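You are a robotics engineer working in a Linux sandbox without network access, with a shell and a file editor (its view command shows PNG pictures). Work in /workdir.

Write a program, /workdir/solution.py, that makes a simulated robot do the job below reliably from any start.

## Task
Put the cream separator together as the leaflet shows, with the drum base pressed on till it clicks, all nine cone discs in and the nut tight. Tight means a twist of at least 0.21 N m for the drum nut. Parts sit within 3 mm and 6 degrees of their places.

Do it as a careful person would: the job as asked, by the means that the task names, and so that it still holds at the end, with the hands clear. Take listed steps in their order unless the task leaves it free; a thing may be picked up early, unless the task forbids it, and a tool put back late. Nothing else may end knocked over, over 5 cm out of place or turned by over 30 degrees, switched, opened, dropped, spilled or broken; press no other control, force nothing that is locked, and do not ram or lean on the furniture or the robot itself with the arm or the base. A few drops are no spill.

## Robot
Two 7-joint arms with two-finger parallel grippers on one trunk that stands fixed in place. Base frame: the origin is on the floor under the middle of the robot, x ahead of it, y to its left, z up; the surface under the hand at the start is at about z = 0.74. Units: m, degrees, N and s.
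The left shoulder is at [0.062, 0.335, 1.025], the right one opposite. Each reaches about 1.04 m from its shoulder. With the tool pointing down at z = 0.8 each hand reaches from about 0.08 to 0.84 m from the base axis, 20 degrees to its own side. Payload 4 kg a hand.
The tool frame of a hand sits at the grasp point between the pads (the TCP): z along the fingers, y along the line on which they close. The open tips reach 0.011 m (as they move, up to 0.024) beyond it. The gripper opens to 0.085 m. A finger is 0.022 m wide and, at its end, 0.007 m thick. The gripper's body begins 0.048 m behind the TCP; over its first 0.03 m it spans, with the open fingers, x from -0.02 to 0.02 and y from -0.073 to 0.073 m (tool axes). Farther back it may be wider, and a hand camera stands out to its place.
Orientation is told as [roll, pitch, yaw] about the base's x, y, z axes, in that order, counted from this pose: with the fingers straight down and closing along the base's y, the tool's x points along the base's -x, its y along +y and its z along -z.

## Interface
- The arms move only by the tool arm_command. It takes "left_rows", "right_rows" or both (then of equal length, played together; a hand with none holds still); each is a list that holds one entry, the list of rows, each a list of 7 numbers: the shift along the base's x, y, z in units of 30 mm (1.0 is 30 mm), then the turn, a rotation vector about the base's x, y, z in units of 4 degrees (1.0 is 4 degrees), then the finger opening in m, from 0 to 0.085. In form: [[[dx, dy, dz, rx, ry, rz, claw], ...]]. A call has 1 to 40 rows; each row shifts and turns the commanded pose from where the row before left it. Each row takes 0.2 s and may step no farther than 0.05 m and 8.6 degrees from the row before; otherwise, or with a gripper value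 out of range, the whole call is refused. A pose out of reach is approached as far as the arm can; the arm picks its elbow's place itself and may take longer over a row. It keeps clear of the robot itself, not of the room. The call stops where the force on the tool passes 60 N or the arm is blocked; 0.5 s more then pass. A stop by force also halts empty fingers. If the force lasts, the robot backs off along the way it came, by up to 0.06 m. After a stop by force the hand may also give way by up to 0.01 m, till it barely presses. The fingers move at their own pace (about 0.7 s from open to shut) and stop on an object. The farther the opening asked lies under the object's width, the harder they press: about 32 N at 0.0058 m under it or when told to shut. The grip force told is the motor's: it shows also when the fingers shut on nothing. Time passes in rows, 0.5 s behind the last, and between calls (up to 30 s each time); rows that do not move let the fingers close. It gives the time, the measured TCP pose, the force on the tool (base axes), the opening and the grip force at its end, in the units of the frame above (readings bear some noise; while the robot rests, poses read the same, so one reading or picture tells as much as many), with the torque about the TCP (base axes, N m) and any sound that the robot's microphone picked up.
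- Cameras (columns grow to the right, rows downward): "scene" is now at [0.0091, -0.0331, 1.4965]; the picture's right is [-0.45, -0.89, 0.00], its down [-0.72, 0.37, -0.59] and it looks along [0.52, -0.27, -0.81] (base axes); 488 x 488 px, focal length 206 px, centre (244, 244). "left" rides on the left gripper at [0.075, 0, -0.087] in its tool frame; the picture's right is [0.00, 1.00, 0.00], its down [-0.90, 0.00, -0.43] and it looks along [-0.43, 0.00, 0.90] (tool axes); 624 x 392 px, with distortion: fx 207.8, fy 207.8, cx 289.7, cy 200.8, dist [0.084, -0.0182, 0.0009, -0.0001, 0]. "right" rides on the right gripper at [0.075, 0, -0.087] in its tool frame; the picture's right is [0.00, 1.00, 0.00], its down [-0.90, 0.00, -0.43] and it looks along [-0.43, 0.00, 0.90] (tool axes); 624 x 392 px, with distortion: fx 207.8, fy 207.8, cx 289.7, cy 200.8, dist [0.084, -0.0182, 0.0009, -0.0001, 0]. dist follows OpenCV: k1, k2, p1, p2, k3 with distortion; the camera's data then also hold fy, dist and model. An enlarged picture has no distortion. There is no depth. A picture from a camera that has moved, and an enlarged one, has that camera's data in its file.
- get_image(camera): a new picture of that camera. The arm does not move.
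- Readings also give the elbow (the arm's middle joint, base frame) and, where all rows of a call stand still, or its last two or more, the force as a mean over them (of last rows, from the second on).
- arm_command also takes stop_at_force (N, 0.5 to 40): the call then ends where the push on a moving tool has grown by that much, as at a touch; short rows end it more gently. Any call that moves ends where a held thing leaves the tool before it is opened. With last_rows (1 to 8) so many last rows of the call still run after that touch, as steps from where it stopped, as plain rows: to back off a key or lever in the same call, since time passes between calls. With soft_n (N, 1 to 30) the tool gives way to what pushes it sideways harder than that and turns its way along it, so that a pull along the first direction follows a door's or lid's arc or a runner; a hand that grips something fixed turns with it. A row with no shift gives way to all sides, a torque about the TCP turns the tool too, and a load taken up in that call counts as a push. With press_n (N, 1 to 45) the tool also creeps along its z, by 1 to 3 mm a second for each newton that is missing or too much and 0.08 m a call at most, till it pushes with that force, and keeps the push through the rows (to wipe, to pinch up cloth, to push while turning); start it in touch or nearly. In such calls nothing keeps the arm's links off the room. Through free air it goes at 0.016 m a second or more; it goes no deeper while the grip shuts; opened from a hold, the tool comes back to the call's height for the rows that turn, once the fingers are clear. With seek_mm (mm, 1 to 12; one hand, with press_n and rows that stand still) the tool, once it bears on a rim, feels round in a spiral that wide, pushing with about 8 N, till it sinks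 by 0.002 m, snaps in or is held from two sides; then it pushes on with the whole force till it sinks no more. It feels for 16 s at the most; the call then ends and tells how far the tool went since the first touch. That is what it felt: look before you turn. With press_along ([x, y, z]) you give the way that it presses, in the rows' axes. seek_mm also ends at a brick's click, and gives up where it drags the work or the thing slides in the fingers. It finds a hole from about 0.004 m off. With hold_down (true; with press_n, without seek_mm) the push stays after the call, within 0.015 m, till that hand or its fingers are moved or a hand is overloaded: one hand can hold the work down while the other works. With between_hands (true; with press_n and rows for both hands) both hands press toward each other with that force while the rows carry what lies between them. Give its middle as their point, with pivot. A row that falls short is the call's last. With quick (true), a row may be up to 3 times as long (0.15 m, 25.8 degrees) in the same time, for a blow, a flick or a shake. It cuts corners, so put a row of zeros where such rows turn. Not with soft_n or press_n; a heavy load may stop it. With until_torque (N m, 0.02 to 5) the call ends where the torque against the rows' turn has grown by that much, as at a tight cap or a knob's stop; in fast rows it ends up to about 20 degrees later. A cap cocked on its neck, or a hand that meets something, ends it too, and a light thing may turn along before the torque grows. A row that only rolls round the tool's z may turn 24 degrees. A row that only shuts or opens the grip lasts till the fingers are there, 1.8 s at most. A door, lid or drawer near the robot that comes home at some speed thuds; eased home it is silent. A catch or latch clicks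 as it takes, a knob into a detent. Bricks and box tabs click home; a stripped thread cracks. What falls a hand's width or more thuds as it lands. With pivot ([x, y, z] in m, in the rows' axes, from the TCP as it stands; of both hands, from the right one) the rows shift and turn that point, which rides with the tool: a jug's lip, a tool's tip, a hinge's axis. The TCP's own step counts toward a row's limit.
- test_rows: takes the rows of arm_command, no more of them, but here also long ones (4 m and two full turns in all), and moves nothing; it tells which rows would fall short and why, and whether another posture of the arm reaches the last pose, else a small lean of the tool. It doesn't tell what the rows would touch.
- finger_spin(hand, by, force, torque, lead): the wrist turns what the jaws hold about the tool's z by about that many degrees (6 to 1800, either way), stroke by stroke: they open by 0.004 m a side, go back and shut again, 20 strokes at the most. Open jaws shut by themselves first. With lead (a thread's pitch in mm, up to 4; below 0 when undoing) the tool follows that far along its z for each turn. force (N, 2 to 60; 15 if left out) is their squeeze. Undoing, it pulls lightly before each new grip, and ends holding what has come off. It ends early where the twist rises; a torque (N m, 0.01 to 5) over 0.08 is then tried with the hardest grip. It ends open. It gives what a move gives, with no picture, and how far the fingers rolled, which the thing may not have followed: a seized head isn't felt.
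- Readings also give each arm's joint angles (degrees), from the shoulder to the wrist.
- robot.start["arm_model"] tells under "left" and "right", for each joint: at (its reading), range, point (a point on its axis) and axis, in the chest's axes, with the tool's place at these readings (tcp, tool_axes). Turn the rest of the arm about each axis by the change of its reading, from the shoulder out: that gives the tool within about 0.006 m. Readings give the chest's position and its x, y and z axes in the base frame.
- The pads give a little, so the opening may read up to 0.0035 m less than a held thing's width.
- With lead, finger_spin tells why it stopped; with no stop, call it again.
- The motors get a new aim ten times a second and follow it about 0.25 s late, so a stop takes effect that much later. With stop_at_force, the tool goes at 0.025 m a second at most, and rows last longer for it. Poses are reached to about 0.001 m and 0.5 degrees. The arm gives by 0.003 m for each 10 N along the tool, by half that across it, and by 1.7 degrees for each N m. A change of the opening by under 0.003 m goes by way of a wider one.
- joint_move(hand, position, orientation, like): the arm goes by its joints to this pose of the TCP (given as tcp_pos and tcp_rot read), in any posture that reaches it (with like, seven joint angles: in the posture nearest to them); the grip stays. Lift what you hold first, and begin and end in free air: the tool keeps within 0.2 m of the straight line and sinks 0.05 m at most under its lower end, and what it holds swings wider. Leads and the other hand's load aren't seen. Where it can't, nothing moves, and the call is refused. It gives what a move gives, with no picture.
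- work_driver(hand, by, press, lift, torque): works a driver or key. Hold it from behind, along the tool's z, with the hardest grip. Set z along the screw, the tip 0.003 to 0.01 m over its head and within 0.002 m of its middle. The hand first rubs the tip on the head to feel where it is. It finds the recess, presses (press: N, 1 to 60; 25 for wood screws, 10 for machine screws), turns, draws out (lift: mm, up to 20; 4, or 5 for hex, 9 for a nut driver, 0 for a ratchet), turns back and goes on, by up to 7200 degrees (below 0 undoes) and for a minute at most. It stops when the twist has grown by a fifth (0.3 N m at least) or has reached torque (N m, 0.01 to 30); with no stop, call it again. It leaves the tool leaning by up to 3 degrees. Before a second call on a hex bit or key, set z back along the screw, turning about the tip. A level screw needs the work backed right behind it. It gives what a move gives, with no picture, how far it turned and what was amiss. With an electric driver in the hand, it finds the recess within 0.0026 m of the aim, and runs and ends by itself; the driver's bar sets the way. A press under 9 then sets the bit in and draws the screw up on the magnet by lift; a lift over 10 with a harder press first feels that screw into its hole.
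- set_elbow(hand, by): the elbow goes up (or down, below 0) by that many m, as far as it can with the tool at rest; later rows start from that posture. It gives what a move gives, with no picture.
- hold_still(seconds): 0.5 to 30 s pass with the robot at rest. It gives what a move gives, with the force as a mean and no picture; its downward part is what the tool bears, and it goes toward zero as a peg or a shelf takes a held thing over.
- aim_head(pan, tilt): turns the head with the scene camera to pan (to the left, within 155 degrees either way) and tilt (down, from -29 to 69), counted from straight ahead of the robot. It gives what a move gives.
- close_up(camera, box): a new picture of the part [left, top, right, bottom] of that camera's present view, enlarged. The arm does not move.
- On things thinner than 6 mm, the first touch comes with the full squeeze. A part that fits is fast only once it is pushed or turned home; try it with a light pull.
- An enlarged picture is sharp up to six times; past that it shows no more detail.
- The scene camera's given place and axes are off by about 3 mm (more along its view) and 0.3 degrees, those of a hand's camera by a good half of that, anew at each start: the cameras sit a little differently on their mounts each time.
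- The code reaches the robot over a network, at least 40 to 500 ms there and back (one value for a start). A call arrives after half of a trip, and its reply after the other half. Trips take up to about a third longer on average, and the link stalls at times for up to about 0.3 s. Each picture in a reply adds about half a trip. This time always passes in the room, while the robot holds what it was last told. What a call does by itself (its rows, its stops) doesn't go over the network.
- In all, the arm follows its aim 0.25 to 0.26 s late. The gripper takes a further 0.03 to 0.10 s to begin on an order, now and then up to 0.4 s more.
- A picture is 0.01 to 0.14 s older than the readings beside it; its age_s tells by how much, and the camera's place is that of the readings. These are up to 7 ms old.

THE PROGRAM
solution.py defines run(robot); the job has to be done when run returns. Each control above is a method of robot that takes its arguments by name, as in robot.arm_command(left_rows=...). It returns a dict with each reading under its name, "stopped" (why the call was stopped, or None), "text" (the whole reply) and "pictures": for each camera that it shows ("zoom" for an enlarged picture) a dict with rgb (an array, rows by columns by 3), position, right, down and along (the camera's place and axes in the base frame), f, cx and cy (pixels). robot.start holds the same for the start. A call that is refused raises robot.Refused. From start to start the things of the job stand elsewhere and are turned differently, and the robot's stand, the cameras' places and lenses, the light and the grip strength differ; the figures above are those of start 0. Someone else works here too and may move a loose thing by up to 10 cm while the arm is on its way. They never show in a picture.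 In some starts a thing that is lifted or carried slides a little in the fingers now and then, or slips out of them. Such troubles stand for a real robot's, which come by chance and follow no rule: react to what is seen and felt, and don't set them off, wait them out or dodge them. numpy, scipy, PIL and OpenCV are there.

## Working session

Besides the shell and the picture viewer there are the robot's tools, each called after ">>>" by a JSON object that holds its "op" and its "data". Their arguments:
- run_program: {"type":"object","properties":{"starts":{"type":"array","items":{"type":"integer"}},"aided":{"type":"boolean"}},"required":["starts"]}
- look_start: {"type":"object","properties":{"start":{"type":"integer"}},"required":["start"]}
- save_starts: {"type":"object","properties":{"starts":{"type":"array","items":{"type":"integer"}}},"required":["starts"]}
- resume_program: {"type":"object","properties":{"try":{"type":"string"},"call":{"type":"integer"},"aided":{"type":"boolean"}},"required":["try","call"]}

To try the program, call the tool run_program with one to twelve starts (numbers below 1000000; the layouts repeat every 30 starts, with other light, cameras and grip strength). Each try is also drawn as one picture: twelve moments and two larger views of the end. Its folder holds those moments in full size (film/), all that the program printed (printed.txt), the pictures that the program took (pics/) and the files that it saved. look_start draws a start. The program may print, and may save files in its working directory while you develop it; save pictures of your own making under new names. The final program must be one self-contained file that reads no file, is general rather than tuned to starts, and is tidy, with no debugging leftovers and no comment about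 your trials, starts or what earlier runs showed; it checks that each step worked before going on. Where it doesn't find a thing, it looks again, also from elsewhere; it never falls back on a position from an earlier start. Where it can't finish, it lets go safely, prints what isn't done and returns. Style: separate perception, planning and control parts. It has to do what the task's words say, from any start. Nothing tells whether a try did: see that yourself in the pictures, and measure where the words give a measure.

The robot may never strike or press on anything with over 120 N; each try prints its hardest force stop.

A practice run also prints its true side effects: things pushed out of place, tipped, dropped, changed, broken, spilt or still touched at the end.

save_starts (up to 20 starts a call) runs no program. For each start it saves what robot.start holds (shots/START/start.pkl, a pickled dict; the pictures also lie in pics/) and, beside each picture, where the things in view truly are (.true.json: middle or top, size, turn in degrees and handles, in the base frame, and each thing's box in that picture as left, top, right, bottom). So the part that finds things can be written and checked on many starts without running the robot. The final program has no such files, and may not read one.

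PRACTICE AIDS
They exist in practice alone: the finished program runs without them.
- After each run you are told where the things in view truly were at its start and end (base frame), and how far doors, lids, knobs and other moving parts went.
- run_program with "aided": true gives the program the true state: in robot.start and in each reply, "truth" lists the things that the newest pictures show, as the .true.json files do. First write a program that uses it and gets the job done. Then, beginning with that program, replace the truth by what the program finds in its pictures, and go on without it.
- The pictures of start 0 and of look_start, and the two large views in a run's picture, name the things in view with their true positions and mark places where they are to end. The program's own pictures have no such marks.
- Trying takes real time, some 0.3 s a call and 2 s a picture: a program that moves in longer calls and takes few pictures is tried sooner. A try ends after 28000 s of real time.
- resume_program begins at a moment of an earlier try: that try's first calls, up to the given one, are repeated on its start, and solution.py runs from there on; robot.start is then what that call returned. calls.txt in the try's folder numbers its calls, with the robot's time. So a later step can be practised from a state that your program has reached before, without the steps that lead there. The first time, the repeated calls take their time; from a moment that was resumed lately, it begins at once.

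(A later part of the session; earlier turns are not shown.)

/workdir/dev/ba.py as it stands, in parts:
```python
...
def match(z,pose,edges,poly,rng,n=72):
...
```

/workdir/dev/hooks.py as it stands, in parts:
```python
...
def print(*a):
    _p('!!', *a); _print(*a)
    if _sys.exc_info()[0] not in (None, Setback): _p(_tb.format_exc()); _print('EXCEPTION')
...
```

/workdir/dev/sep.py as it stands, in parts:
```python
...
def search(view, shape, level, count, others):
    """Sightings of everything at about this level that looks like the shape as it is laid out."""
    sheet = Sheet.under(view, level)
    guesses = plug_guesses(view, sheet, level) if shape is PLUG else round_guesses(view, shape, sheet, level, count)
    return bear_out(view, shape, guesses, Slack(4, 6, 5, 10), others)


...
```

```bash
cd /workdir/runs; sed -n '196,262p' 025_start66/log.txt | cut -c1-260 | grep -v 'fit bear_out'; echo; sed -n '155,175p;215,232p' 025_start61/log.txt | cut -c1-260
```

```text
!! DROP cone disc row 11 of 25 (583.7,-23.6,805.3 t0.0 h1.1)
97 300s st>mount>insert>stage>travel  r [582.8 -23.3 856.5] [   0    0 -119] F [-0.4 -0.8  0.1] w62.8 q [-6 65  6 65 27]  
!! Setback: the cone disc left the fingers.
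98 301s et_clear>set_fingers>command  r [582.9 -23.2 856.4] [   0    0 -119] F [-0.2 -0.7 -0.8] w66.8 q [-6 65  6 65 27]  
99 303s get_clear>rise>glide>command  r [583.8 -23.  934.4] [   0    0 -119] F [-0.5 -0.2 -0.6] w66.8 q [-7 58  5 76 28]  
== checkpoint 99 cone disc
100 306s avel>travel>go_round>command  r [ 590.1  -11.9 1021. ] [   0    0 -120] F [ 0.1 -0.3  0.3] w85.3 q [-7 40  5 93 27]  
   fit still_there [101] bowl (686.8,-352.4,748.1 t0.1 h0.0) step [0. 0. 0. 0. 0. 0.] m0.00 s0.00
   fit still_there [101] float chamber (647.6,-502.1,748.0 t0.0 h-0.0) step [0. 0. 0. 0. 0. 0.] m0.00 s0.00
   fit still_there [101] milk spout (495.7,-305.4,748.7 t0.8 h-96.2) step [0. 0. 0. 0. 0. 0.] m0.00 s0.00
   fit still_there [101] cream spout (421.8,-586.7,746.5 t6.1 h101.0) step [0. 0. 0. 0. 0. 0.] m0.00 s0.00
   fit still_there [101] drum hood (455.6,-94.5,739.5 t0.3 h0.0) step [ 1.2  1.9 -0.7  0.2  0.2  0. ] m0.88 s0.65
   fit still_there [101] float (726.3,-143.5,739.1 t0.4 h-0.0) step [ 2.   0.6 -1.1 -0.8 -0.1 -0. ] m1.00 s0.76
   fit still_there [101] cone disc (733.5,116.5,767.1 t0.9 h0.0) step [ 1.4  1.3  1.8 -0.8 -0.   0. ] m1.00 s0.13
   fit still_there [101] top disc (736.2,29.0,765.3 t0.2 h-0.0) step [ 1.7  1.4  1.1 -0.1 -0.3 -0. ] m1.00 s1.00
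   fit still_there [101] cone disc (729.6,293.7,766.5 t0.7 h0.0) step [0. 0. 0. 0. 0. 0.] m0.00 s0.00
   fit still_there [101] cone disc (648.9,114.8,765.7 t0.2 h0.0) step [-0.6 -1.6 -1.  -0.1  0.   0. ] m0.96 s0.90
   fit still_there [101] cone disc (562.3,199.9,767.6 t0.4 h0.0) step [ 0.1 -1.7  0.6  0.1 -0.3 -0. ] m1.00 s0.30
   fit still_there [101] cone disc (647.1,203.8,766.9 t0.5 h-0.0) step [0. 0. 0. 0. 0. 0.] m0.00 s0.00
   fit still_there [101] cone disc (560.1,289.3,765.1 t0.0 h0.0) step [0. 0. 0. 0. 0. 0.] m0.00 s0.00
   fit still_there [101] cone disc (644.6,291.3,767.0 t0.5 h-0.0) step [0. 0. 0. 0. 0. 0.] m0.00 s0.00
   fit still_there [101] cone disc (731.7,206.1,767.1 t0.8 h-0.0) step [0. 0. 0. 0. 0. 0.] m0.00 s0.00
   fit still_there [101] drum nut (481.8,171.1,747.8 t0.6 h0.0) step [-0.9 -0.6 -0.4 -0.3  0.1  0. ] m1.00 s1.00
   fit still_there [101] plug (584.0,-480.3,759.4 t94.2 h12.8) step [0. 0. 0. 0. 0. 0.] m0.00 s0.00
102 316s avel>travel>go_round>command  r [461.8 -15.2 830.1] [   0    0 -120] F [-0.1 -0.2 -0.2] w85.3 q [-6 90  5 49 18]  
104 323s avel>travel>go_round>command  r [458.6 -25.7 830.1] [  0   0 105] F [0.2 1.3 0.3] w85.3 q [ 28  94 -24  51 -92]  
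   fit make_out [103, 105] cone disc (582.1,-35.3,745.8 t11.0 h0.2) step [-0.1 -0.4 -0.8 -0.4  0.7  0.2] m0.93 s0.94
   fit make_out [103, 105] cone disc (582.1,-35.3,745.8 t11.0 h0.2) step [-0.  0.  0. -0. -0. -0.] m0.93 s0.94
   fit make_out [103, 105] cone disc (582.1,-35.3,745.8 t10.9 h-102.3) step [ 1.5 -0.7 -1.7 -3.7  3.3  1.2] m0.92 s0.95
   fit make_out [103, 105] cone disc (582.1,-35.3,745.8 t10.9 h-102.3) step [-0. -0.  0. -0.  0.  0.] m0.93 s0.95
   fit make_out [103, 105] cone disc (582.1,-35.3,745.8 t11.0 h-3.7) step [  5.6   2.9  -1.7  10.4 -14.3  -5.2] m0.94 s0.94
   fit make_out [103, 105] cone disc (582.1,-35.3,745.8 t10.9 h-3.7) step [ 0.  -0.  -0.  -0.  -0.1 -0. ] m0.94 s0.94
   fit make_out [103, 105] cone disc (570.3,-20.4,760.8 t176.7 h180.0) step [ 0.1 -0.2 -0.2 -1.7  2.9 -0. ] m0.25 s0.96
   fit make_out [103, 105] cone disc (582.1,-35.3,745.8 t10.9 h0.0) step [-2.1  4.9  5.8 10.9  0.2  0. ] m0.93 s0.94
   fit make_out [103, 105] cone disc (582.1,-35.3,745.8 t10.9 h0.0) step [-0.  0.  0.  0. -0. -0.] m0.93 s0.94
   fit make_out [103, 105] cone disc (563.4,-36.3,755.9 t166.1 h76.5) step [ 0.8  0.3 -0.2  1.8  2.  -1.2] m0.28 s0.97
   fit make_out [103, 105] cone disc (583.0,-37.6,746.9 t6.3 h104.4) step [ 2.5  0.2 -0.6 17.6 -2.   2.2] m0.51 s0.92
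   fit make_out [103, 105] cone disc (582.1,-35.3,745.8 t10.9 h105.9) step [-0.9  2.3 -1.1  7.7  5.5  1.9] m0.94 s0.94
   fit make_out [103, 105] cone disc (573.8,-38.3,762.5 t130.4 h-179.5) step [ 0.2 -0.1  0.7  0.8 -4.6  1.3] m0.34 s0.97
   fit make_out [103, 105] cone disc (573.6,-38.3,762.5 t130.0 h-179.5) step [-0.1 -0.   0.   0.1 -0.5  0.2] m0.34 s0.97
   fit make_out [103, 105] cone disc (566.7,-20.9,764.3 t156.2 h-149.8) step [ 1.3 -1.1 -2.  -2.9  5.5  0.4] m0.25 s1.00
   fit make_out [103, 105] cone disc (573.5,-40.1,761.3 t119.4 h-162.1) step [ 4.7  1.7 -4.7  0.7 -0.4  1.7] m0.35 s0.93
   fit make_out [103, 105] cone disc (573.6,-40.1,761.3 t119.5 h-162.1) step [ 0.1  0.  -0.1 -0.   0.2  0. ] m0.33 s0.93
   fit make_out [103, 105] cone disc (558.6,-31.2,762.9 t133.3 h-136.2) step [-0.1 -1.9  1.1  2.6  0.2  3.6] m0.24 s1.00
   fit make_out [103, 105] cone disc (573.1,-22.2,753.9 t19.8 h102.3) step [ 2.5 -2.3 -1.6 -5.1  3.5 -2. ] m0.24 s1.00
   fit make_out [103, 105] cone disc (593.6,-14.0,764.6 t149.7 h89.2) step [-0.6  1.  -1.6 -0.2  2.1 -2. ] m0.18 s0.97
   fit make_out [103, 105] cone disc (579.5,-64.5,771.8 t106.5 h-74.0) step [-0.3 -2.2  3.3 -1.5 -0.1  2.1] m0.36 s0.69
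   fit make_out [103, 105] cone disc (579.5,-64.5,771.7 t106.3 h-73.9) step [ 0.  -0.  -0.1  0.1  0.1  0.1] m0.36 s0.69
   fit make_out [103, 105] cone disc (595.9,-50.6,764.1 t84.1 h-101.2) step [ 0.5 -2.8 -4.9 -5.8  1.2  0.6] m0.33 s0.64
   fit make_out [103, 105] cone disc (595.9,-50.6,763.9 t84.2 h-101.2) step [ 0.   0.  -0.1  0.1 -0.  -0.1] m0.33 s0.65
   fit make_out [103, 105] cone disc (571.9,-28.2,739.0 t15.6 h103.2) step [ 7.4 -0.3 -8.5 -0.2 -1.4  0.7] m0.25 s1.00
   fit make_out [103, 105] cone disc (570.0,-33.8,760.3 t63.0 h172.1) step [ 2.2  1.3 -4.8  0.1 -3.   1.7] m0.34 s1.00
   fit make_out [103, 105] cone disc (570.0,-33.7,760.3 t63.0 h172.1) step [ 0.   0.  -0.  -0.  -0.1  0. ] m0.34 s1.00
106 331s avel>travel>go_round>command  r [580.4 -32.3 836.3] [ -5  10 115] F [-0.6 -0.4 -0.3] w70.6 q [ 32  74 -17  57 -87]  
107 332s up>travel>travel>raise_elbow set_elbow r [580.3 -32.  836.7] [ -5  10 115] F [-0.1 -0.1 -1.2] w70.6 q [ 20  74  -5  55 -94] {'by': 0.015063445120253845} 
   fit measure [108] cone disc (582.0,-35.0,746.0 t11.1 h-3.7) step [-0.1  0.4  0.2  0.1  0.1  0. ] m0.95 s0.85
109 336s tch>take>grasp>glide>command  r [578.8 -32.1 821.8] [ -5  10 115] F [-0.1  0.   0.1] w67.2 q [ 20  75  -6  53 -94]  
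110 338s etch>take>grasp>feel>command  r [579.1 -32.3 771. ] [ -5  10 115] F [ 0.6 -0.8 -0.8] w67.2 q [ 19  77  -7  47 -94] {'stop_at_force': 5.0} 
111 339s ch>take>grasp>settle>command  r [579.  -32.4 771.5] [ -5  10 115] F [ 0.2  0.  -1.1] w67.2 q [ 19  77  -7  47 -94]  
112 340s ch>take>grasp>settle>command  r [580.  -32.8 770.5] [ -5  10 115] F [ 0.3 -0.7  0.4] w67.2 q [ 19  77  -7  47 -94]  
113 341s ch>take>grasp>settle>command  r [579.2 -32.5 770.4] [ -5  10 115] F [-0.2  1.   0.3] w67.2 q [ 19  77  -7  47 -94]  
114 343s etch>take>grasp>feel>command  r [579.6 -32.  763.4] [ -5  10 115] F [-1.  -0.5  2. ] w67.2 q [ 19  77  -7  46 -94] {'stop_at_force': 2.5} 
115 345s ke>grasp>set_fingers>command  r [582.  -30.1 766.7] [ -6  10 115] F [2.2 0.8 7. ] w56.2 q [ 19  77  -7  46 -95]  
116 351s avel>travel>go_round>command  r [ 597.9 -118.7  938.3] [ -1  20 121] F [ 0.   0.1 -0.5] w56.2 q [ 25  71   4  67 -87]  
   fit measure_load [117] cone disc (600.9,-125.1,918.2 t8.2 h1.5) step [ 2.2  2.4 -0.7  7.6  3.2  0.4] m0.90 s0.96
   fit follow_stack [117] drum base (598.9,-127.2,801.4 t0.0 h-178.9) step [ 0.2  0.3 -0.2  0.  -0.  -0. ] m0.95 s0.41
118 352s t>insert>stage>glide>command  r [ 594.9 -118.7  938.4] [  0  28 121] F [ 0.8  0.1 -0.2] w56.2 q [ 29  72   9  68 -92]  

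   fit make_out [78, 80] cone disc (523.8,44.0,767.0 t147.4 h-149.7) step [ 1.8 -0.7  0.8  2.  -1.8  0.8] m0.20 s0.95
   fit make_out [78, 80] cone disc (523.1,42.2,765.6 t151.3 h60.7) step [-1.3 -2.9 -0.7  0.5 -1.9  1.5] m0.23 s1.00
   fit make_out [78, 80] cone disc (536.5,24.5,765.5 t155.4 h-122.1) step [-0.7  3.  -0.7 -7.6 -1.  -4.5] m0.28 s0.98
   fit make_out [78, 80] cone disc (522.3,23.6,775.5 t107.6 h-156.2) step [  4.9   0.4  -0.9  -2.7   1.6 -11.9] m0.28 s0.95
   fit make_out [78, 80] cone disc (538.7,25.4,765.4 t152.1 h-59.6) step [-1.7 -0.2 -0.9 -2.2 -0.4  0.8] m0.24 s0.94
   fit make_out [78, 80] cone disc (523.1,16.4,761.8 t34.0 h-90.3) step [ 0.3  0.8 -0.6  4.  -0.9 -0.9] m0.26 s0.93
   fit make_out [78, 80] cone disc (544.0,45.8,773.2 t106.1 h75.6) step [-2.5 -2.6 -3.3  1.  -0.5  1.3] m0.27 s0.96
   fit make_out [78, 80] cone disc (549.3,9.7,769.6 t143.4 h-52.2) step [-0.3  3.1 -0.2 -7.2 -4.3  1.6] m0.20 s0.75
81 286s avel>travel>go_round>command  r [539.6  28.2 837.6] [  0   0 150] F [ 0.3  0.3 -0.1] w70.5 q [  2  68  -2  62 -66]  
   fit measure [82] cone disc (539.1,28.3,748.1 t0.1 h-0.0) step [ 0.2  0.3  0.   0.  -0.   0. ] m0.99 s1.00
83 289s tch>take>grasp>glide>command  r [540.   28.9 823.3] [  0   0 150] F [ 1.   0.3 -0.3] w67.1 q [  2  69  -2  60 -66]  
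84 292s etch>take>grasp>feel>command  r [538.9  29.1 770.1] [  0   0 150] F [-0.3  0.4 -0.9] w67.1 q [  2  71  -2  54 -66] {'stop_at_force': 5.0} 
85 293s ch>take>grasp>settle>command  r [538.8  28.  771.7] [  0   0 150] F [-0.8 -0.9  0.8] w67.1 q [  2  72  -2  54 -65]  
86 296s etch>take>grasp>feel>command  r [538.9  28.4 765.2] [  0   0 150] F [ 0.2 -0.3 -0.2] w67.6 q [  2  72  -2  53 -65] {'stop_at_force': 2.5} stopped in row 7 (right hand): TOUCH; 
87 298s ke>grasp>set_fingers>command  r [539.1  28.4 767.7] [  0   0 150] F [ 0.  -0.1  4.2] w58.0 q [  2  72  -2  53 -66]  
88 300s avel>travel>go_round>command  r [536.7  27.9 782. ] [  0   0 150] F [ 0.2 -0.9  1.1] w49.9 q [  2  72  -2  55 -66]  stopped in row 4 (right hand): the held thing left the tool; the commanded pose is now the measured one
!! Setback: the cone disc left the fingers.
89 301s et_clear>set_fingers>command  r [537.2  27.7 781.7] [  0   0 150] F [ 0.5 -0.5  0.1] w54.2 q [  2  71  -2  55 -66]  
90 303s get_clear>rise>glide>command  r [537.6  26.9 825.1] [  0   0 150] F [ 0.  -0.1  0. ] w54.2 q [  2  70  -2  60 -66]  
== checkpoint 90 cone disc
91 308s avel>travel>go_round>command  r [ 549.1   21.  1022.5] [  0   0 150] F [0.8 0.2 0.4] w84.8 q [  3  47  -2  90 -65]  
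   fit make_out [94, 96] cone disc (537.1,27.6,765.6 t153.9 h-124.0) step [-1.2  3.6 -0.7 -9.1 -4.1 -8.3] m0.27 s1.00
   fit make_out [94, 96] cone disc (521.5,42.8,765.3 t162.3 h76.9) step [ 1.2  2.3  1.2 -2.2  2.3 -0.7] m0.15 s1.00
   fit make_out [94, 96] cone disc (521.8,30.8,773.1 t105.0 h179.7) step [ 2.1  2.  -3.4 -0.1  0.  -0.8] m0.26 s0.96
   fit make_out [94, 96] cone disc (523.0,45.8,766.4 t150.9 h61.2) step [-2.6 -1.9  0.2 -0.3 -2.7  2.6] m0.20 s0.99
   fit make_out [94, 96] cone disc (548.5,45.3,772.0 t108.7 h62.6) step [-0.6 -3.  -4.5  2.9 -2.4  5.1] m0.25 s0.96
97 334s avel>travel>go_round>command  r [541.1  30.7 837.1] [  0   0 150] F [0.3 0.2 0.5] w70.1 q [  4  67  -4  63 -64]  
   fit measure [98] cone disc (540.3,30.6,748.3 t0.1 h-0.0) step [ 0.1 -0.  -0.1 -0.1 -0.1 -0. ] m0.99 s1.00
99 337s tch>take>grasp>glide>command  r [540.2  31.7 824.1] [  0   0 150] F [ 0.1 -0.2 -0.1] w67.0 q [  5  69  -4  60 -64]  
100 340s etch>take>grasp>feel>command  r [540.9  30.8 771.3] [  0   0 150] F [-1.  -0.2  0.1] w67.0 q [  3  71  -3  54 -65] {'stop_at_force': 5.0} 
101 342s ch>take>grasp>settle>command  r [540.9  30.8 771.5] [  0   0 150] F [ 0.   0.6 -0.4] w67.0 q [  3  71  -3  54 -65]  
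102 343s ch>take>grasp>settle>command  r [540.1  31.  771.5] [  0   0 150] F [-0.5 -0.1  0. ] w67.0 q [  3  71  -3  54 -65]  
103 345s etch>take>grasp>feel>command  r [539.8  30.5 765. ] [  0   0 150] F [-0.4  0.2  1. ] w67.0 q [  3  71  -3  53 -65] {'stop_at_force': 2.5} stopped in row 6 (right hand): TOUCH; 
104 347s ke>grasp>set_fingers>command  r [540.7  31.  767.8] [  0   0 150] F [-0.4 -1.1  5.4] w57.7 q [  3  71  -3  54 -65]  
105 349s avel>travel>go_round>command  r [539.9  30.4 777.7] [  0   0 150] F [-0.7  1.1  2.1] w50.1 q [  3  71  -3  55 -65]  stopped in row 3 (right hand): the held thing left the tool; the commanded pose is now the measured one
!! Setback: the cone disc left the fingers.
106 350s et_clear>set_fingers>command  r [539.4  29.7 775.6] [  0   0 150] F [ 0.1 -0.4 -0.2] w54.1 q [  3  71  -3  55 -65]  
107 352s get_clear>rise>glide>command  r [538.7  30.6 825.7] [  0   0 150] F [-0.1  0.3 -0.6] w54.1 q [  3  69  -3  60 -65]  
== checkpoint 107 cone disc
```

```bash
cd /workdir/runs; cat > /workdir/dev/st1.py <<'E'
import glob,re
for f in sorted(glob.glob('/workdir/runs/0*/log.txt')):
    L=open(f).read().split('\n'); cur=None
    for i,l in enumerate(L):
        m=re.match(r'\s+fit measure \[\d+\] (cone disc|top disc|sealing ring) \(([-\d.]+),([-\d.]+),([-\d.]+) t([\d.]+)',l)
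        if m: cur=m; ci=i
        if cur and 'grasp>set_fingers' in l and cur.group(1)=='cone disc' and float(cur.group(4))<753 and float(cur.group(5))<25:
            prev=L[i-1]; out=next((x for x in L[i+1:i+30] if x.startswith(('!!','## placed'))),'')
            z=lambda s:re.search(r'\[ ?[-\d.]+ +[-\d.]+ +([\d.]+) ?\] \[([^\]]*)\] F \[([^\]]*)\] w([\d.]+)',s).groups()
            try: print(f.split('/')[3],i,'disc z',cur.group(4),'t',cur.group(5),'| before',z(prev)[0],z(prev)[2].split()[2],z(prev)[3],'| after',z(l),'|',out[:50])
            except Exception as e: print('?',l)
            cur=None
E
python3 /workdir/dev/st1.py
```

```text
021_start10 273 disc z 748.1 t 0.1 | before 765. 0.6 67.6 | after ('767.5', '   0    0 -150', '-1.2  0.8  4.4', '57.4') | !! Setback: the cone disc left the fingers.
021_start10 317 disc z 748.1 t 0.1 | before 764.9 1.1 66.9 | after ('767.7', '   0    0 -163', '0.3 1.3 4. ', '57.1') | ## placed cone disc (-0.6,-0.0,90.1 t0.0 h-0.0) ri
021_start10 409 disc z 748.4 t 0.1 | before 766.7 -0.2 67.1 | after ('771.2', ' 0 10 62', '-0.6  1.1  7.1', '52.3') | !! Setback: the fingers missed the cone disc.
021_start10 423 disc z 748.2 t 0.1 | before 766.5 -0.1 67.6 | after ('770.9', '  0  10 122', '-1.6  0.9  7.7', '52.9') | !! Setback: the fingers missed the cone disc.
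021_start10 439 disc z 748.3 t 0.1 | before 766.4 1. 67.1 | after ('769.6', '  0  10 107', '-1.  -1.   5.5', '55.7') | ## placed cone disc (-0.1,-0.2,97.9 t0.0 h-0.0) ri
021_start11 631 disc z 748.3 t 0.1 | before 765. 0.2 67.8 | after ('767.7', '   0    0 -180', '1.4 1.5 4.9', '56.1') | !! Setback: the cone disc does not go in.
021_start11 964 disc z 748.2 t 0.2 | before 764.8 0.2 67.6 | after ('767.4', '  0   0 135', '-0.8  1.3  5.4', '57.9') | !! Setback: the cone disc left the fingers.
025_start61 168 disc z 748.1 t 0.1 | before 765.2 -0.2 67.6 | after ('767.7', '  0   0 150', ' 0.  -0.1  4.2', '58.0') | !! Setback: the cone disc left the fingers.
025_start61 226 disc z 748.3 t 0.1 | before 765. 1. 67.0 | after ('767.8', '  0   0 150', '-0.4 -1.1  5.4', '57.7') | !! Setback: the cone disc left the fingers.
025_start61 281 disc z 748.3 t 0.1 | before 764.9 0.9 67.1 | after ('767.7', '  0   0 150', '-0.1 -1.5  4.9', '57.6') | !! Setback: the cone disc left the fingers.
025_start61 338 disc z 748.3 t 0.1 | before 765. 1. 67.0 | after ('772.2', ' -1   0 150', '-0.8 -0.3  8.9', '50.3') | !! Setback: the fingers missed the cone disc.
025_start61 566 disc z 748.6 t 0.3 | before 765. 1. 67.2 | after ('771.1', ' 0  0 45', '-1.8  2.   9.8', '51.6') | !! Setback: the fingers missed the cone disc.
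025_start61 580 disc z 748.2 t 0.1 | before 764.9 0.6 67.2 | after ('770.6', '   0    0 -135', '-0.5 -0.2  6.3', '52.4') | !! Setback: the fingers missed the cone disc.
025_start61 592 disc z 748.1 t 0.2 | before 765.2 0.2 67.0 | after ('767.8', '  0   0 150', '-1.2 -1.   4.9', '58.0') | !! Setback: the cone disc left the fingers.
025_start61 643 disc z 748.3 t 0.1 | before 765.1 1. 67.0 | after ('767.6', '  0   0 150', '-0.8  0.1  4.4', '58.0') | !! Setback: the cone disc left the fingers.
025_start61 694 disc z 748.1 t 0.1 | before 765.2 0.4 67.3 | after ('767.7', '  0   0 150', '0.2 0.2 4.8', '58.2') | !! Setback: the cone disc left the fingers.
025_start61 742 disc z 748.2 t 0.1 | before 765.1 0.8 66.9 | after ('767.8', '  0   0 152', ' 0.9 -1.   4.5', '57.9') | !! Setback: the cone disc left the fingers.
025_start61 792 disc z 748.1 t 0.2 | before 765.1 -0.1 67.3 | after ('767.7', '  0   0 157', '-0.7 -0.5  5.4', '57.5') | !! Setback: the cone disc left the fingers.
025_start65 445 disc z 744.2 t 8.6 | before 758.8 -0.2 67.8 | after ('761.3', ' 0 11 90', '-1.3  0.5  6.1', '57.5') | ## placed cone disc (0.4,0.4,87.4 t0.0 h-0.0) righ
025_start65 555 disc z 749.9 t 19.9 | before 766.3 0.8 67.2 | after ('769.3', ' 0 10 72', '-0.2 -1.2  7.9', '56.3') | !! Setback: the cone disc left the fingers.
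025_start65 612 disc z 746.5 t 13.4 | before 762.7 0.3 67.1 | after ('765.7', ' -6   8 114', '2.1 1.5 4.9', '56.5') | !! Setback: the cone disc left the fingers.
025_start65 667 disc z 746.8 t 13.8 | before 762.5 0.8 67.3 | after ('765.7', ' -7   8 114', '1.3 0.7 4.1', '56.0') | ## placed cone disc (0.9,-0.1,98.0 t0.0 h0.0) righ
025_start66 257 disc z 746.0 t 11.1 | before 763.4 2. 67.2 | after ('766.7', ' -6  10 115', '2.2 0.8 7. ', '56.2') | ## placed cone disc (-0.4,0.3,75.3 t0.0 h0.0) righ
025_start66 392 disc z 748.4 t 0.2 | before 765.3 0.5 67.2 | after ('770.7', '   0    1 -135', '-0.7  0.7  6.8', '52.8') | !! Setback: the fingers missed the cone disc.
025_start66 587 disc z 748.5 t 0.2 | before 765.1 0.5 66.9 | after ('771.3', '   0    1 -135', ' 0.  -1.7  7.8', '51.2') | !! Setback: the fingers missed the cone disc.
025_start66 598 disc z 748.5 t 0.1 | before 764.9 0.4 67.9 | after ('771.5', '  0   0 135', '-1.5  0.2  8. ', '50.7') | !! Setback: the fingers missed the cone disc.
025_start66 609 disc z 748.2 t 0.1 | before 765.1 1.7 67.0 | after ('767.9', '  0   0 -60', '-0.2 -0.8  3.6', '58.1') | !! Setback: the cone disc left the fingers.
025_start66 662 disc z 748.5 t 0.1 | before 765.1 0.5 67.1 | after ('768.1', '  0   0 135', '-1.9 -0.2  4.5', '55.9') | !! Setback: the cone disc left the fingers.
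025_start66 708 disc z 748.4 t 0.1 | before 764.9 0. 67.1 | after ('772.1', '  0   0 128', '-2.3 -1.4  9.8', '50.1') | !! Setback: the fingers missed the cone disc.
025_start66 722 disc z 748.5 t 0.2 | before 765.1 0.2 66.4 | after ('770.8', '   0    1 -142', '-0.5 -1.7  6.7', '52.2') | !! Setback: the fingers missed the cone disc.
025_start66 733 disc z 748.3 t 0.1 | before 765.2 -0.1 67.2 | after ('768.4', '  0   0 -52', '-1.  -0.1  4.6', '56.1') | !! Setback: the cone disc left the fingers.
025_start73 328 disc z 748.4 t 0.1 | before 765. 0.7 66.8 | after ('768.', '  0   0 161', '0.7 1.5 5.1', '57.6') | !! Setback: the cone disc left the fingers.
025_start73 388 disc z 748.3 t 0.1 | before 765. 0.6 66.7 | after ('767.6', '  0   0 165', '-2.2  0.8  4.4', '56.8') | ## placed cone disc (-0.1,-0.2,82.5 t0.0 h-0.0) le
025_start73 568 disc z 748.5 t 0.0 | before 765.1 1.8 67.1 | after ('767.9', '   0    0 -105', '-1.1  0.3  5.8', '56.3') | ## placed cone disc (0.1,0.0,98.3 t0.0 h-0.0) left
025_start79 177 disc z 745.9 t 11.3 | before 763.3 0.6 67.2 | after ('768.6', '  -8    8 -136', '-1.4 -2.   9.9', '52.7') | !! Setback: the fingers missed the cone disc.
025_start79 486 disc z 745.9 t 11.1 | before 763.2 0.6 67.0 | after ('769.1', '  -8    8 -136', '-0.6 -1.8  8.6', '50.9') | !! Setback: the fingers missed the cone disc.
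025_start79 607 disc z 750.7 t 21.1 | before 764.6 0.9 67.0 | after ('767.', ' 3  9 52', '-0.9  1.8  6.2', '58.2') | ## placed cone disc (-0.5,0.5,98.1 t0.0 h0.0) left
025_start79 703 disc z 746.1 t 11.3 | before 763.6 0.4 67.4 | after ('768.3', '  -8    8 -136', ' 1.7 -1.3  6.8', '53.3') | !! Setback: the fingers missed the cone disc.
025_start79 717 disc z 746.2 t 11.1 | before 762.3 -0.3 67.2 | after ('764.5', ' -8   2 134', '-1.3 -1.1  2.9', '56.1') | ## placed cone disc (-0.1,-0.2,106.1 t0.0 h0.0) le
```

```bash
cd /workdir/runs; cat > /workdir/dev/st2.py <<'E'
import glob,re,collections
# grip widths of peg discs and whether they were lost
rows=[]
for f in sorted(glob.glob('/workdir/runs/02[2-5]*/log.txt')):
    L=open(f).read().split('\n'); cur=None
    for i,l in enumerate(L):
        m=re.match(r'\s+fit measure \[\d+\] ([a-z ]+) \(([-\d.]+),([-\d.]+),([-\d.]+) t([\d.]+)',l)
        if m: cur=m
        if cur and 'grasp>set_fingers' in l:
            out=next((x for x in L[i+1:i+60] if x.startswith(('!!','## placed'))),'')
            w=float(re.search(r' w([\d.]+)',l).group(1))
            if 'left the fingers' in out and not (cur.group(1)=='cone disc' and float(cur.group(4))<753):
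                j=L.index(out,i); print(f.split('/')[3],i,cur.group(1),cur.group(4),cur.group(5),w,'|',L[j-1][:200])
            if cur.group(1)=='cone disc' and float(cur.group(4))>760: rows.append((w,'left' in out))
            cur=None
c=collections.Counter((round(w*2)/2,o) for w,o in rows); print(sorted(c.items()))
E
python3 /workdir/dev/st2.py
```

```text
024_start19 442 milk spout 747.8 0.1 3.7 | 292 898s >stage>travel>travel>command  r [ 464.4 -299.   830.5] [   0    0 -155] F [0.9 0.2 4.2] w0.0 q [ 21 113 -17  39  37]  stopped in row 12 (right hand): the held thing left the tool; the command
024_start31 525 plug 761.4 102.0 34.2 | 385 1017s >stage>travel>travel>command  r [ 467.9 -527.4  938.6] [  0 -25 180] F [0.3 0.2 3.4] w25.5 q [ 9 70  4 91 23]  stopped in row 11 (right hand): the held thing left the tool; the commanded pos
024_start31 542 plug 757.0 93.2 34.1 | 385 1017s >stage>travel>travel>command  r [ 467.9 -527.4  938.6] [  0 -25 180] F [0.3 0.2 3.4] w25.5 q [ 9 70  4 91 23]  stopped in row 11 (right hand): the held thing left the tool; the commanded pos
024_start37 193 cone disc 764.8 0.3 57.6 | 139 392s >stage>travel>travel>command  r [ 501.4 -220.6  929.6] [   0    0 -150] F [ 0.8 -0.1  0.5] w49.4 q [-33  94  18  61   0]  heard: thud stopped in row 29 (right hand): the held thing left the t
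025_start64 848 bowl 748.0 0.1 5.0 | 439 1200s avel>travel>go_round>command  r [ 544.  -407.9  971.9] [ -1   0 120] F [-0.9  0.1  3.7] w0.2 q [ 17  85  -9  68 -44]  stopped in row 13 (right hand): the held thing left the tool; the comman
025_start66 423 cone disc 765.5 0.2 57.6 | 224 616s avel>travel>go_round>command  l [585.7  -5.9 826. ] [  0  10 151] F [-0.2 -0.5 -0.5] w50.1 q [ 13  77 -13  47   5]  stopped in row 18 (left hand): the held thing left the tool; the commanded 
025_start73 518 cone disc 765.2 0.1 57.6 | 243 648s avel>travel>go_round>command  l [504.5  52.8 828.4] [  0   0 126] F [-0.6 -1.1 -0.2] w50.2 q [ 5 88 -4 51 26]  stopped in row 16 (left hand): the held thing left the tool; the commanded pose 
[((55.5, False), 6), ((55.5, True), 1), ((56.0, False), 23), ((56.0, True), 23), ((56.5, False), 9), ((56.5, True), 6), ((57.0, False), 5), ((57.0, True), 2), ((57.5, False), 103), ((57.5, True), 43), ((58.0, False), 15), ((58.0, True), 13), ((58.5, False), 1)]
```

```bash
cd /workdir/runs; sed -n '540,566p;615,640p' 025_start18/log.txt | grep -v '^   fit' | cut -c1-420
```

```text
381 1019s where>put_down>glide>command  r [ 460.  -523.4  816.5] [ -1  -2 -60] F [ 0.3 -0.2 -1. ] w34.4 q [-18 106  21  40 126]  
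382 1021s >put_down>lower>feel>command  r [ 459.2 -523.4  795.8] [ -2  -2 -60] F [ 0.9  2.1 -0.3] w34.4 q [-16 106  22  37 124] {'stop_at_force': 4.0} 
383 1023s >put_down>lower>feel>command  r [ 459.  -523.   774.6] [ -2  -2 -60] F [-1.  -0.1 -0.5] w34.4 q [-15 107  23  34 123] {'stop_at_force': 4.0} 
384 1024s e>let_go>set_fingers>command  r [ 459.  -523.   774.8] [ -2  -2 -60] F [ 0.4 -0.4  0.7] w43.9 q [-15 107  23  34 123]  
385 1026s n>release>rise>glide>command  r [ 459.6 -523.3  827.8] [ -2  -2 -60] F [-0.7 -0.3 -0.3] w43.9 q [-17 105  19  42 127]  
386 1035s park>travel>go_round>command  r [ 370.1 -661.1 1149.5] [   0    0 -130] F [0.6 0.5 0.7] w43.9 q [-6 63  2 97 95]  
387 1036s park>travel>go_round>command  r [ 371.7 -659.9 1150.2] [   0    0 -130] F [ 0.1 -0.3  0.3] w43.9 q [-6 63  2 97 95]  
388 1049s avel>travel>go_round>command  l [ 458.5 -453.9 1036.3] [  0  45 121] F [0.2 0.3 0.1] w70.7 q [ -9  36  16  44 -11]  
389 1054s avel>travel>go_round>command  l [ 452.5 -515.7  844.6] [  0  48 120] F [0.2 0.4 0.4] w70.7 q [ -4  33  17  26 -18]  
391 1055s new>take>grasp>glide>command  l [ 453.  -513.4  827.1] [  3  48 123] F [ 0.5 -0.3 -0.1] w42.8 q [ -5  35  16  23 -17]  
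392 1058s anew>take>grasp>feel>command  l [ 451.7 -513.3  776.6] [  3  48 122] F [-0.5 -0.3 -0.3] w42.8 q [ -3  35  16  20 -19] {'stop_at_force': 5.0} 
393 1059s ew>take>grasp>settle>command  l [ 451.5 -513.1  776.7] [  3  48 122] F [-0.1  0.2  0.6] w42.8 q [ -3  35  17  19 -19]  
394 1060s ew>take>grasp>settle>command  l [ 451.6 -513.2  776.8] [  3  48 122] F [-0.4  0.4 -0.5] w42.8 q [ -3  35  17  19 -19]  
395 1061s ew>take>grasp>settle>command  l [ 452.1 -512.9  776.1] [  3  48 123] F [ 0.4  0.7 -0.5] w42.8 q [ -4  35  16  20 -19]  
396 1063s anew>take>grasp>feel>command  l [ 452.  -513.   771.7] [  3  48 122] F [1.4 0.1 1.4] w42.8 q [ -3  35  16  19 -19] {'stop_at_force': 2.5} stopped in row 6 (left hand): TOUCH; 
397 1064s ke>grasp>set_fingers>command  l [ 452.7 -512.9  772.3] [  3  48 122] F [-0.1  1.   2.2] w33.9 q [ -3  35  16  19 -19]  
398 1072s avel>travel>go_round>command  l [ 451.5 -511.1 1046.6] [  3  48 122] F [0.1 0.3 0. ] w33.9 q [-7  2 11 59 -8]  left hand out of reach, approached as far as the arm can: row 20 (row 20: joint 4 at its end (1 is at the shoulder); short by 0.008 m and 0.0 degrees)
!! Setback: the left arm did not get there: out of reach.
== checkpoint 398 plug
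399 1074s avel>travel>go_round>command  l [ 450.6 -509.6 1056.7] [  3  48 122] F [-0.6  0.2  0.3] w33.9 q [-7  1 11 60 -8]  left hand out of reach, approached as far as the arm can: row 2 (row 2: joint 4 at its end (1 is at the shoulder); short by 0.01 m and 0.0 degrees)
!! Setback: the left arm did not get there: out of reach.
== checkpoint 399 plug
400 1080s avel>travel>go_round>command  l [ 455.  -514.7  817.1] [  3  48 122] F [ 0.1 -0.8  1.2] w33.9 q [ -2  35  12  22 -15]  
402 1081s _back>put_down>glide>command  l [ 452.  -511.4  821.3] [  4  48 123] F [-0.8  0.3  0.2] w33.9 q [ -3  36  12  23 -15]  
403 1082s >put_down>lower>feel>command  l [ 452.1 -512.4  799.2] [  4  48 123] F [ 0.4 -0.2  0.9] w33.9 q [ -2  35  12  21 -15] {'stop_at_force': 4.0} 
449 1229s n>release>rise>glide>command  r [ 335.  -243.5  828.9] [   0  -18 -120] F [-0.3  0.5  0.3] w42.9 q [-10 120  19  48  16]  
450 1238s park>travel>go_round>command  r [ 421.8 -558.4 1150.6] [   0   -5 -127] F [ 0.3 -0.2  0.9] w42.9 q [ 7 69  3 96 84]  
451 1240s park>travel>go_round>command  r [ 369.6 -659.2 1150.1] [   0    0 -130] F [-0.2 -0.6  0.5] w42.9 q [ 12  64  -4  97 100]  
452 1249s avel>travel>go_round>command  l [ 331.  -248.8 1033.7] [   0   -3 -120] F [-0.1  0.3  0. ] w70.2 q [ -18   32   12   97 -129]  
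453 1252s avel>travel>go_round>command  l [ 330.8 -248.   833.5] [   0   -3 -120] F [ 0.2 -0.4  0.8] w70.2 q [ -20   59   16   65 -133]  
455 1254s new>take>grasp>glide>command  l [ 333.3 -248.2  818.9] [   0   -3 -120] F [ 0.7  0.7 -0.2] w43.3 q [ -20   59   15   64 -132]  
456 1256s anew>take>grasp>feel>command  l [ 332.8 -248.3  768.4] [   0   -3 -120] F [ 0.  -0.1 -0.5] w43.3 q [ -19   61   16   59 -132] {'stop_at_force': 5.0} 
457 1258s anew>take>grasp>feel>command  l [ 333.2 -249.1  762.9] [   0   -3 -120] F [-0.5 -0.6  0.3] w42.9 q [ -18   61   16   58 -132] {'stop_at_force': 2.5} stopped in row 7 (left hand): TOUCH; 
458 1260s ke>grasp>set_fingers>command  l [ 333.4 -249.   764.1] [   0   -3 -120] F [ 0.6 -0.5  2.9] w34.5 q [ -18   61   16   58 -132]  
459 1266s avel>travel>go_round>command  l [ 356.1 -253.   833. ] [   0   46 -150] F [0.4 0.  0.7] w34.5 q [   1   34   41   92 -117]  left hand out of reach, approached as far as the arm can: row 23 (row 23: the arm would meet the other arm; short by 0.002 m and 6.0 degrees)
460 1270s avel>travel>go_round>command  l [ 333.6 -249.6  833.3] [   0   -3 -120] F [ 0.8 -0.3 -0.5] w34.5 q [ -19   58   14   67 -132]  
!! Setback: the left arm did not get there: out of reach.
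== checkpoint 460 plug
461 1274s avel>travel>go_round>command  l [ 355.4 -253.4  842.2] [  -1   46 -151] F [-0.3  0.8  0. ] w34.5 q [   0   33   42   93 -116]  left hand out of reach, approached as far as the arm can: row 18 (row 18: the arm would meet the other arm; short by 0.002 m and 6.0 degrees)
462 1278s avel>travel>go_round>command  l [ 334.1 -249.5  843.5] [   0   -2 -120] F [ 0.  0. -1.] w34.5 q [ -19   57   15   68 -131]  
!! Setback: the left arm did not get there: out of reach.
== checkpoint 462 plug
463 1280s avel>travel>go_round>command  l [ 334.1 -249.3  809.5] [   0   -4 -120] F [ 0.8  0.7 -0.1] w34.5 q [ -19   59   14   63 -132]  
465 1281s _back>put_down>glide>command  l [ 333.2 -248.   811.3] [   0   -3 -119] F [-0.3 -0.2 -0.3] w34.5 q [ -18   60   14   62 -133]  
466 1283s >put_down>lower>feel>command  l [ 333.4 -248.1  790.7] [   0   -3 -119] F [-0.7  0.2 -0.4] w34.5 q [ -18   61   14   60 -133] {'stop_at_force': 4.0} 
467 1284s ut_down>lower>settle>command  l [ 334.  -248.   790.7] [   0   -3 -119] F [ 0.  -0.4 -0.3] w34.0 q [ -18   61   14   60 -133]  
468 1285s ut_down>lower>settle>command  l [ 332.4 -248.   790.4] [   0   -3 -119] F [-0.6 -0.8  0.7] w34.0 q [ -17   60   14   61 -133]  
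469 1288s >put_down>lower>feel>command  l [ 333.3 -247.5  764.1] [   0   -3 -119] F [-0.4  1.1 -0.2] w34.0 q [ -18   62   16   58 -134] {'stop_at_force': 4.0} stopped in row 14 (left hand): TOUCH; 
470 1289s e>let_go>set_fingers>command  l [ 332.1 -247.3  764. ] [   0   -3 -119] F [-0.5  0.1  0.7] w43.1 q [ -18   62   16   58 -134]  
```

```bash
cd /workdir/runs; sed -n '640,1070p' 025_start18/log.txt | grep -v '^   fit' | cut -c1-230 | tail -75; grep -n -A14 'Traceback' 025_start73/log.txt | head -40
```

```text
470 1289s e>let_go>set_fingers>command  l [ 332.1 -247.3  764. ] [   0   -3 -119] F [-0.5  0.1  0.7] w43.1 q [ -18   62   16   58 -134]  
471 1291s n>release>rise>glide>command  l [ 332.9 -246.8  827.7] [   0   -3 -119] F [ 0.5 -1.1  0. ] w43.1 q [ -19   59   14   65 -133]  
472 1292s on_stack>set_fingers>command  l [ 332.9 -246.7  827.5] [   0   -3 -119] F [-0.4 -0.1  0.4] w85.3 q [ -19   59   14   65 -133]  
473 1301s avel>travel>go_round>command  l [ 439.1 -217.2 1080.6] [  0  30 135] F [-0.2  0.5  0.6] w85.3 q [-34  69  34  57 -32]  
474 1302s avel>travel>go_round>command  l [ 439.  -217.4 1080.1] [  0  30 135] F [ 0.3 -0.1  0. ] w85.3 q [-34  69  34  57 -33]  
476 1309s avel>travel>go_round>command  l [ 383.6 -228.3 1081.8] [   0  -15 -120] F [0.4 0.  0.4] w85.3 q [ -20   32    2   94 -121]  
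478 1319s avel>travel>go_round>command  l [ 449.4 -160.8 1081.6] [  0 -15  30] F [ 0.4 -0.1 -0.5] w85.3 q [-50  25  56 111  85]  
479 1320s avel>travel>go_round>command  l [ 450.5 -161.2 1083. ] [  0 -15  30] F [-0.1 -0.2 -0.7] w85.3 q [-50  26  56 110  85]  
480 1321s ee>travel>travel>raise_elbow set_elbow l [ 450.3 -161.3 1082.7] [  0 -15  30] F [-0.2 -0.2  0.4] w85.3 q [-36  26  45 108  87] {'by': 0.015969682956965926} 
482 1330s avel>travel>go_round>command  l [ 577.3 -128.7 1116.7] [  0  30 120] F [ 0.1 -0.2 -0.6] w85.3 q [-34  54  13  64  13]  
484 1335s avel>travel>go_round>command  l [ 375.8 -276.1 1130.7] [   0   45 -180] F [-0.7  0.2  0. ] w85.3 q [ 17  40  31  84 -75]  
486 1341s avel>travel>go_round>command  l [ 427.  -113.1 1090.9] [ 0 45 60] F [-0.1 -0.7 -0.9] w85.3 q [-73  67   8  70  66]  
487 1344s ee>travel>travel>raise_elbow set_elbow l [ 426.5 -113.3 1090.4] [ 0 45 60] F [ 0.5 -0.5  0.3] w85.3 q [-23  68 -33  77  93] {'by': 0.0804865820458399} 
489 1354s avel>travel>go_round>command  l [ 332.9 -251.8 1006.5] [   0  -28 -133] F [ 0.4  0.7 -0.2] w70.3 q [ 11  54 -35  81 -91]  
490 1359s avel>travel>go_round>command  l [ 325.1 -263.4  836. ] [   0  -33 -120] F [1.2 0.6 0.5] w70.3 q [  6  79 -50  49 -78]  
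492 1360s tch>take>grasp>glide>command  l [ 325.3 -262.8  823.3] [   0  -33 -119] F [-0.1 -0.3  0.5] w22.1 q [  6  80 -51  48 -77]  
493 1363s etch>take>grasp>feel>command  l [ 324.8 -263.8  768.7] [   0  -33 -119] F [0.7 0.3 0.1] w22.1 q [  3  80 -54  43 -72] {'stop_at_force': 5.0} 
494 1364s ke>grasp>set_fingers>command  l [ 324.8 -263.7  768.7] [   0  -33 -119] F [ 0.7 -0.5 -0.4] w10.1 q [  3  80 -54  43 -72]  
495 1376s avel>travel>go_round>command  l [ 369.3 -266.2  958.3] [   0   55 -174] F [-0.1  1.  -0.2] w10.1 q [ -11   60   65   81 -114]  
496 1381s avel>travel>go_round>command  l [ 475.  -276.4 1069.2] [   0   57 -176] F [-0.1 -0.2  0.3] w10.1 q [-11  45  66  81 -93]  
498 1382s t>insert>stage>glide>command  l [ 475.3 -276.5 1067.1] [   0   60 -177] F [-0.2 -0.2  0. ] w10.1 q [-10  50  69  78 -97]  
499 1385s nt>insert>lower>feel>command  l [ 475.3 -276.8 1004. ] [   0   60 -177] F [ 0.3  0.1 -0.2] w10.1 q [  -8   56   70   74 -105] {'stop_at_force': 4.0} 
500 1387s nt>insert>lower>feel>command  l [ 475.6 -276.8  990.2] [   0   60 -177] F [-0.1  0.  -0.8] w10.1 q [  -8   57   71   74 -106] {'stop_at_force': 4.0} 
502 1388s e>let_go>set_fingers>command  l [ 475.6 -276.9  990.5] [   0   60 -177] F [-0.4  0.2  0.1] w19.0 q [  -8   57   71   74 -106]  
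503 1390s t>release>rise>glide>command  l [ 475.4 -276.4 1062.2] [   0   60 -177] F [0.2 0.3 0.4] w19.0 q [ -8  51  68  78 -97]  
504 1392s on_stack>set_fingers>command  l [ 475.4 -276.4 1061.8] [   0   60 -177] F [ 0.3 -0.1 -0.5] w85.0 q [ -8  51  68  78 -97]  
506 1396s avel>travel>go_round>command  l [ 426.2 -234.8 1081.3] [  0  30 150] F [ 0.  -0.4  0.9] w85.0 q [-34  62  43  68 -53]  
508 1404s avel>travel>go_round>command  l [ 385.3 -229.4 1082.2] [   0  -15 -120] F [ 0.2 -0.2  0.1] w85.0 q [ -27   31    7   95 -122]  
510 1413s avel>travel>go_round>command  l [ 449.3 -160.6 1081. ] [  0 -15  30] F [-0.3  0.7  0.2] w85.0 q [-52  26  57 110  84]  
511 1414s avel>travel>go_round>command  l [ 451.  -162.4 1081.7] [  0 -15  30] F [0.6 0.4 0.5] w85.0 q [-51  24  58 111  86]  
513 1423s avel>travel>go_round>command  l [ 576.9 -131.1 1115.9] [  0  30 120] F [0.  0.1 0.2] w85.0 q [-55  54  32  67   4]  
514 1425s ee>travel>travel>raise_elbow set_elbow l [ 576.9 -131.4 1116. ] [  0  30 120] F [0.2 0.6 0. ] w85.0 q [-19  54   1  64  19] {'by': 0.03425620731602521} 
516 1430s avel>travel>go_round>command  l [ 377.5 -276.  1131.7] [  0  45 180] F [-0.3 -0.2  0.4] w85.0 q [ 31  39  20  83 -71]  
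518 1436s avel>travel>go_round>command  l [ 427.6 -112.9 1089.2] [ 0 45 60] F [-0.3  0.9  0. ] w85.0 q [-60  68  -5  70  76]  
519 1438s ee>travel>travel>raise_elbow set_elbow l [ 427.3 -113.1 1089.5] [ 0 45 60] F [0.3 0.3 0. ] w85.0 q [-25  68 -32  76  92] {'by': 0.0484113883402074} 
!! Setback: the plug does not sit right.
== checkpoint 520 plug
521 1472s avel>travel>go_round>command  l [ 503.5 -180.1 1019.8] [ 0 30 90] F [ 0.4 -0.2 -0.2] w85.0 q [-10  64 -19  59  57]  
!! Setback: the plug is out of reach.
523 1474s get_clear>rise>glide>command  l [ 502.5 -178.8 1028. ] [ 0 30 90] F [ 0.  -0.1 -0.4] w85.0 q [-10  63 -19  60  56]  
== checkpoint 523 plug
524 1476s avel>travel>go_round>command  l [ 502.9 -181.1 1017.5] [ 0 30 90] F [0.8 0.3 0.2] w85.0 q [-11  64 -19  59  57]  
!! Setback: the plug is out of reach.
 !! GAVE UP plug
526 1478s get_clear>rise>glide>command  l [ 502.9 -180.7 1028.5] [ 0 30 90] F [-0.3 -0.9 -0.3] w85.0 q [-10  62 -18  60  56]  
527 1487s park>travel>go_round>command  l [ 401.6  576.1 1150. ] [  0   3 126] F [ 0.4 -0.8  0.3] w85.0 q [19 71 -8 95 96]  
1928:Traceback (most recent call last):
1929-  File "solution.py", line 1766, in persist
1930-    return step()
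1931-  File "solution.py", line 2540, in _mount_logged
1932-    _mount(self)
1933-    ~~~~~~^^^^^^
1934-  File "solution.py", line 2420, in mount
1935-    part = None if self.arm.load else self.find(shape)
1936-                                      ~~~~~~~~~^^^^^^^
1937-  File "solution.py", line 2006, in find
1938-    part = self.look_for(shape, views, place, 170.0) or self.look_among(shape, place)
1939-           ~~~~~~~~~~~~~^^^^^^^^^^^^^^^^^^^^^^^^^^^^
1940-  File "solution.py", line 1878, in look_for
1941-    self.take_stock([view], search_tumbled(view, shape, spots, bench.hiders + known), doubted)
1942-    ~~~~~~~~~~~~~~~^^^^^^^^^^^^^^^^^^^^^^^^^^^^^^^^^^^^^^^^^^^^^^^^^^^^^^^^^^^^^^^^^^^^^^^^^^^
--
1987:Traceback (most recent call last):
1988-  File "solution.py", line 1766, in persist
1989-    return step()
1990-  File "solution.py", line 2540, in _mount_logged
1991-    _mount(self)
1992-    ~~~~~~^^^^^^
1993-  File "solution.py", line 2420, in mount
1994-    part = None if self.arm.load else self.find(shape)
1995-                                      ~~~~~~~~~^^^^^^^
1996-  File "solution.py", line 2008, in find
1997-    or self.look_for(shape, self.survey(), np.array([500.0, -200.0]), np.array([350.0, 750.0])))
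1998-       ~~~~~~~~~~~~~^^^^^^^^^^^^^^^^^^^^^^^^^^^^^^^^^^^^^^^^^^^^^^^^^^^^^^^^^^^^^^^^^^^^^^^^^^^
1999-  File "solution.py", line 1878, in look_for
2000-    self.take_stock([view], search_tumbled(view, shape, spots, bench.hiders + known), doubted)
2001-    ~~~~~~~~~~~~~~~^^^^^^^^^^^^^^^^^^^^^^^^^^^^^^^^^^^^^^^^^^^^^^^^^^^^^^^^^^^^^^^^^^^^^^^^^^^
--
2116:Traceback (most recent call last):
2117-  File "solution.py", line 1766, in persist
2118-    return step()
2119-  File "solution.py", line 2540, in _mount_logged
2120-    _mount(self)
2121-    ~~~~~~^^^^^^
2122-  File "solution.py", line 2420, in mount
2123-    part = None if self.arm.load else self.find(shape)
```

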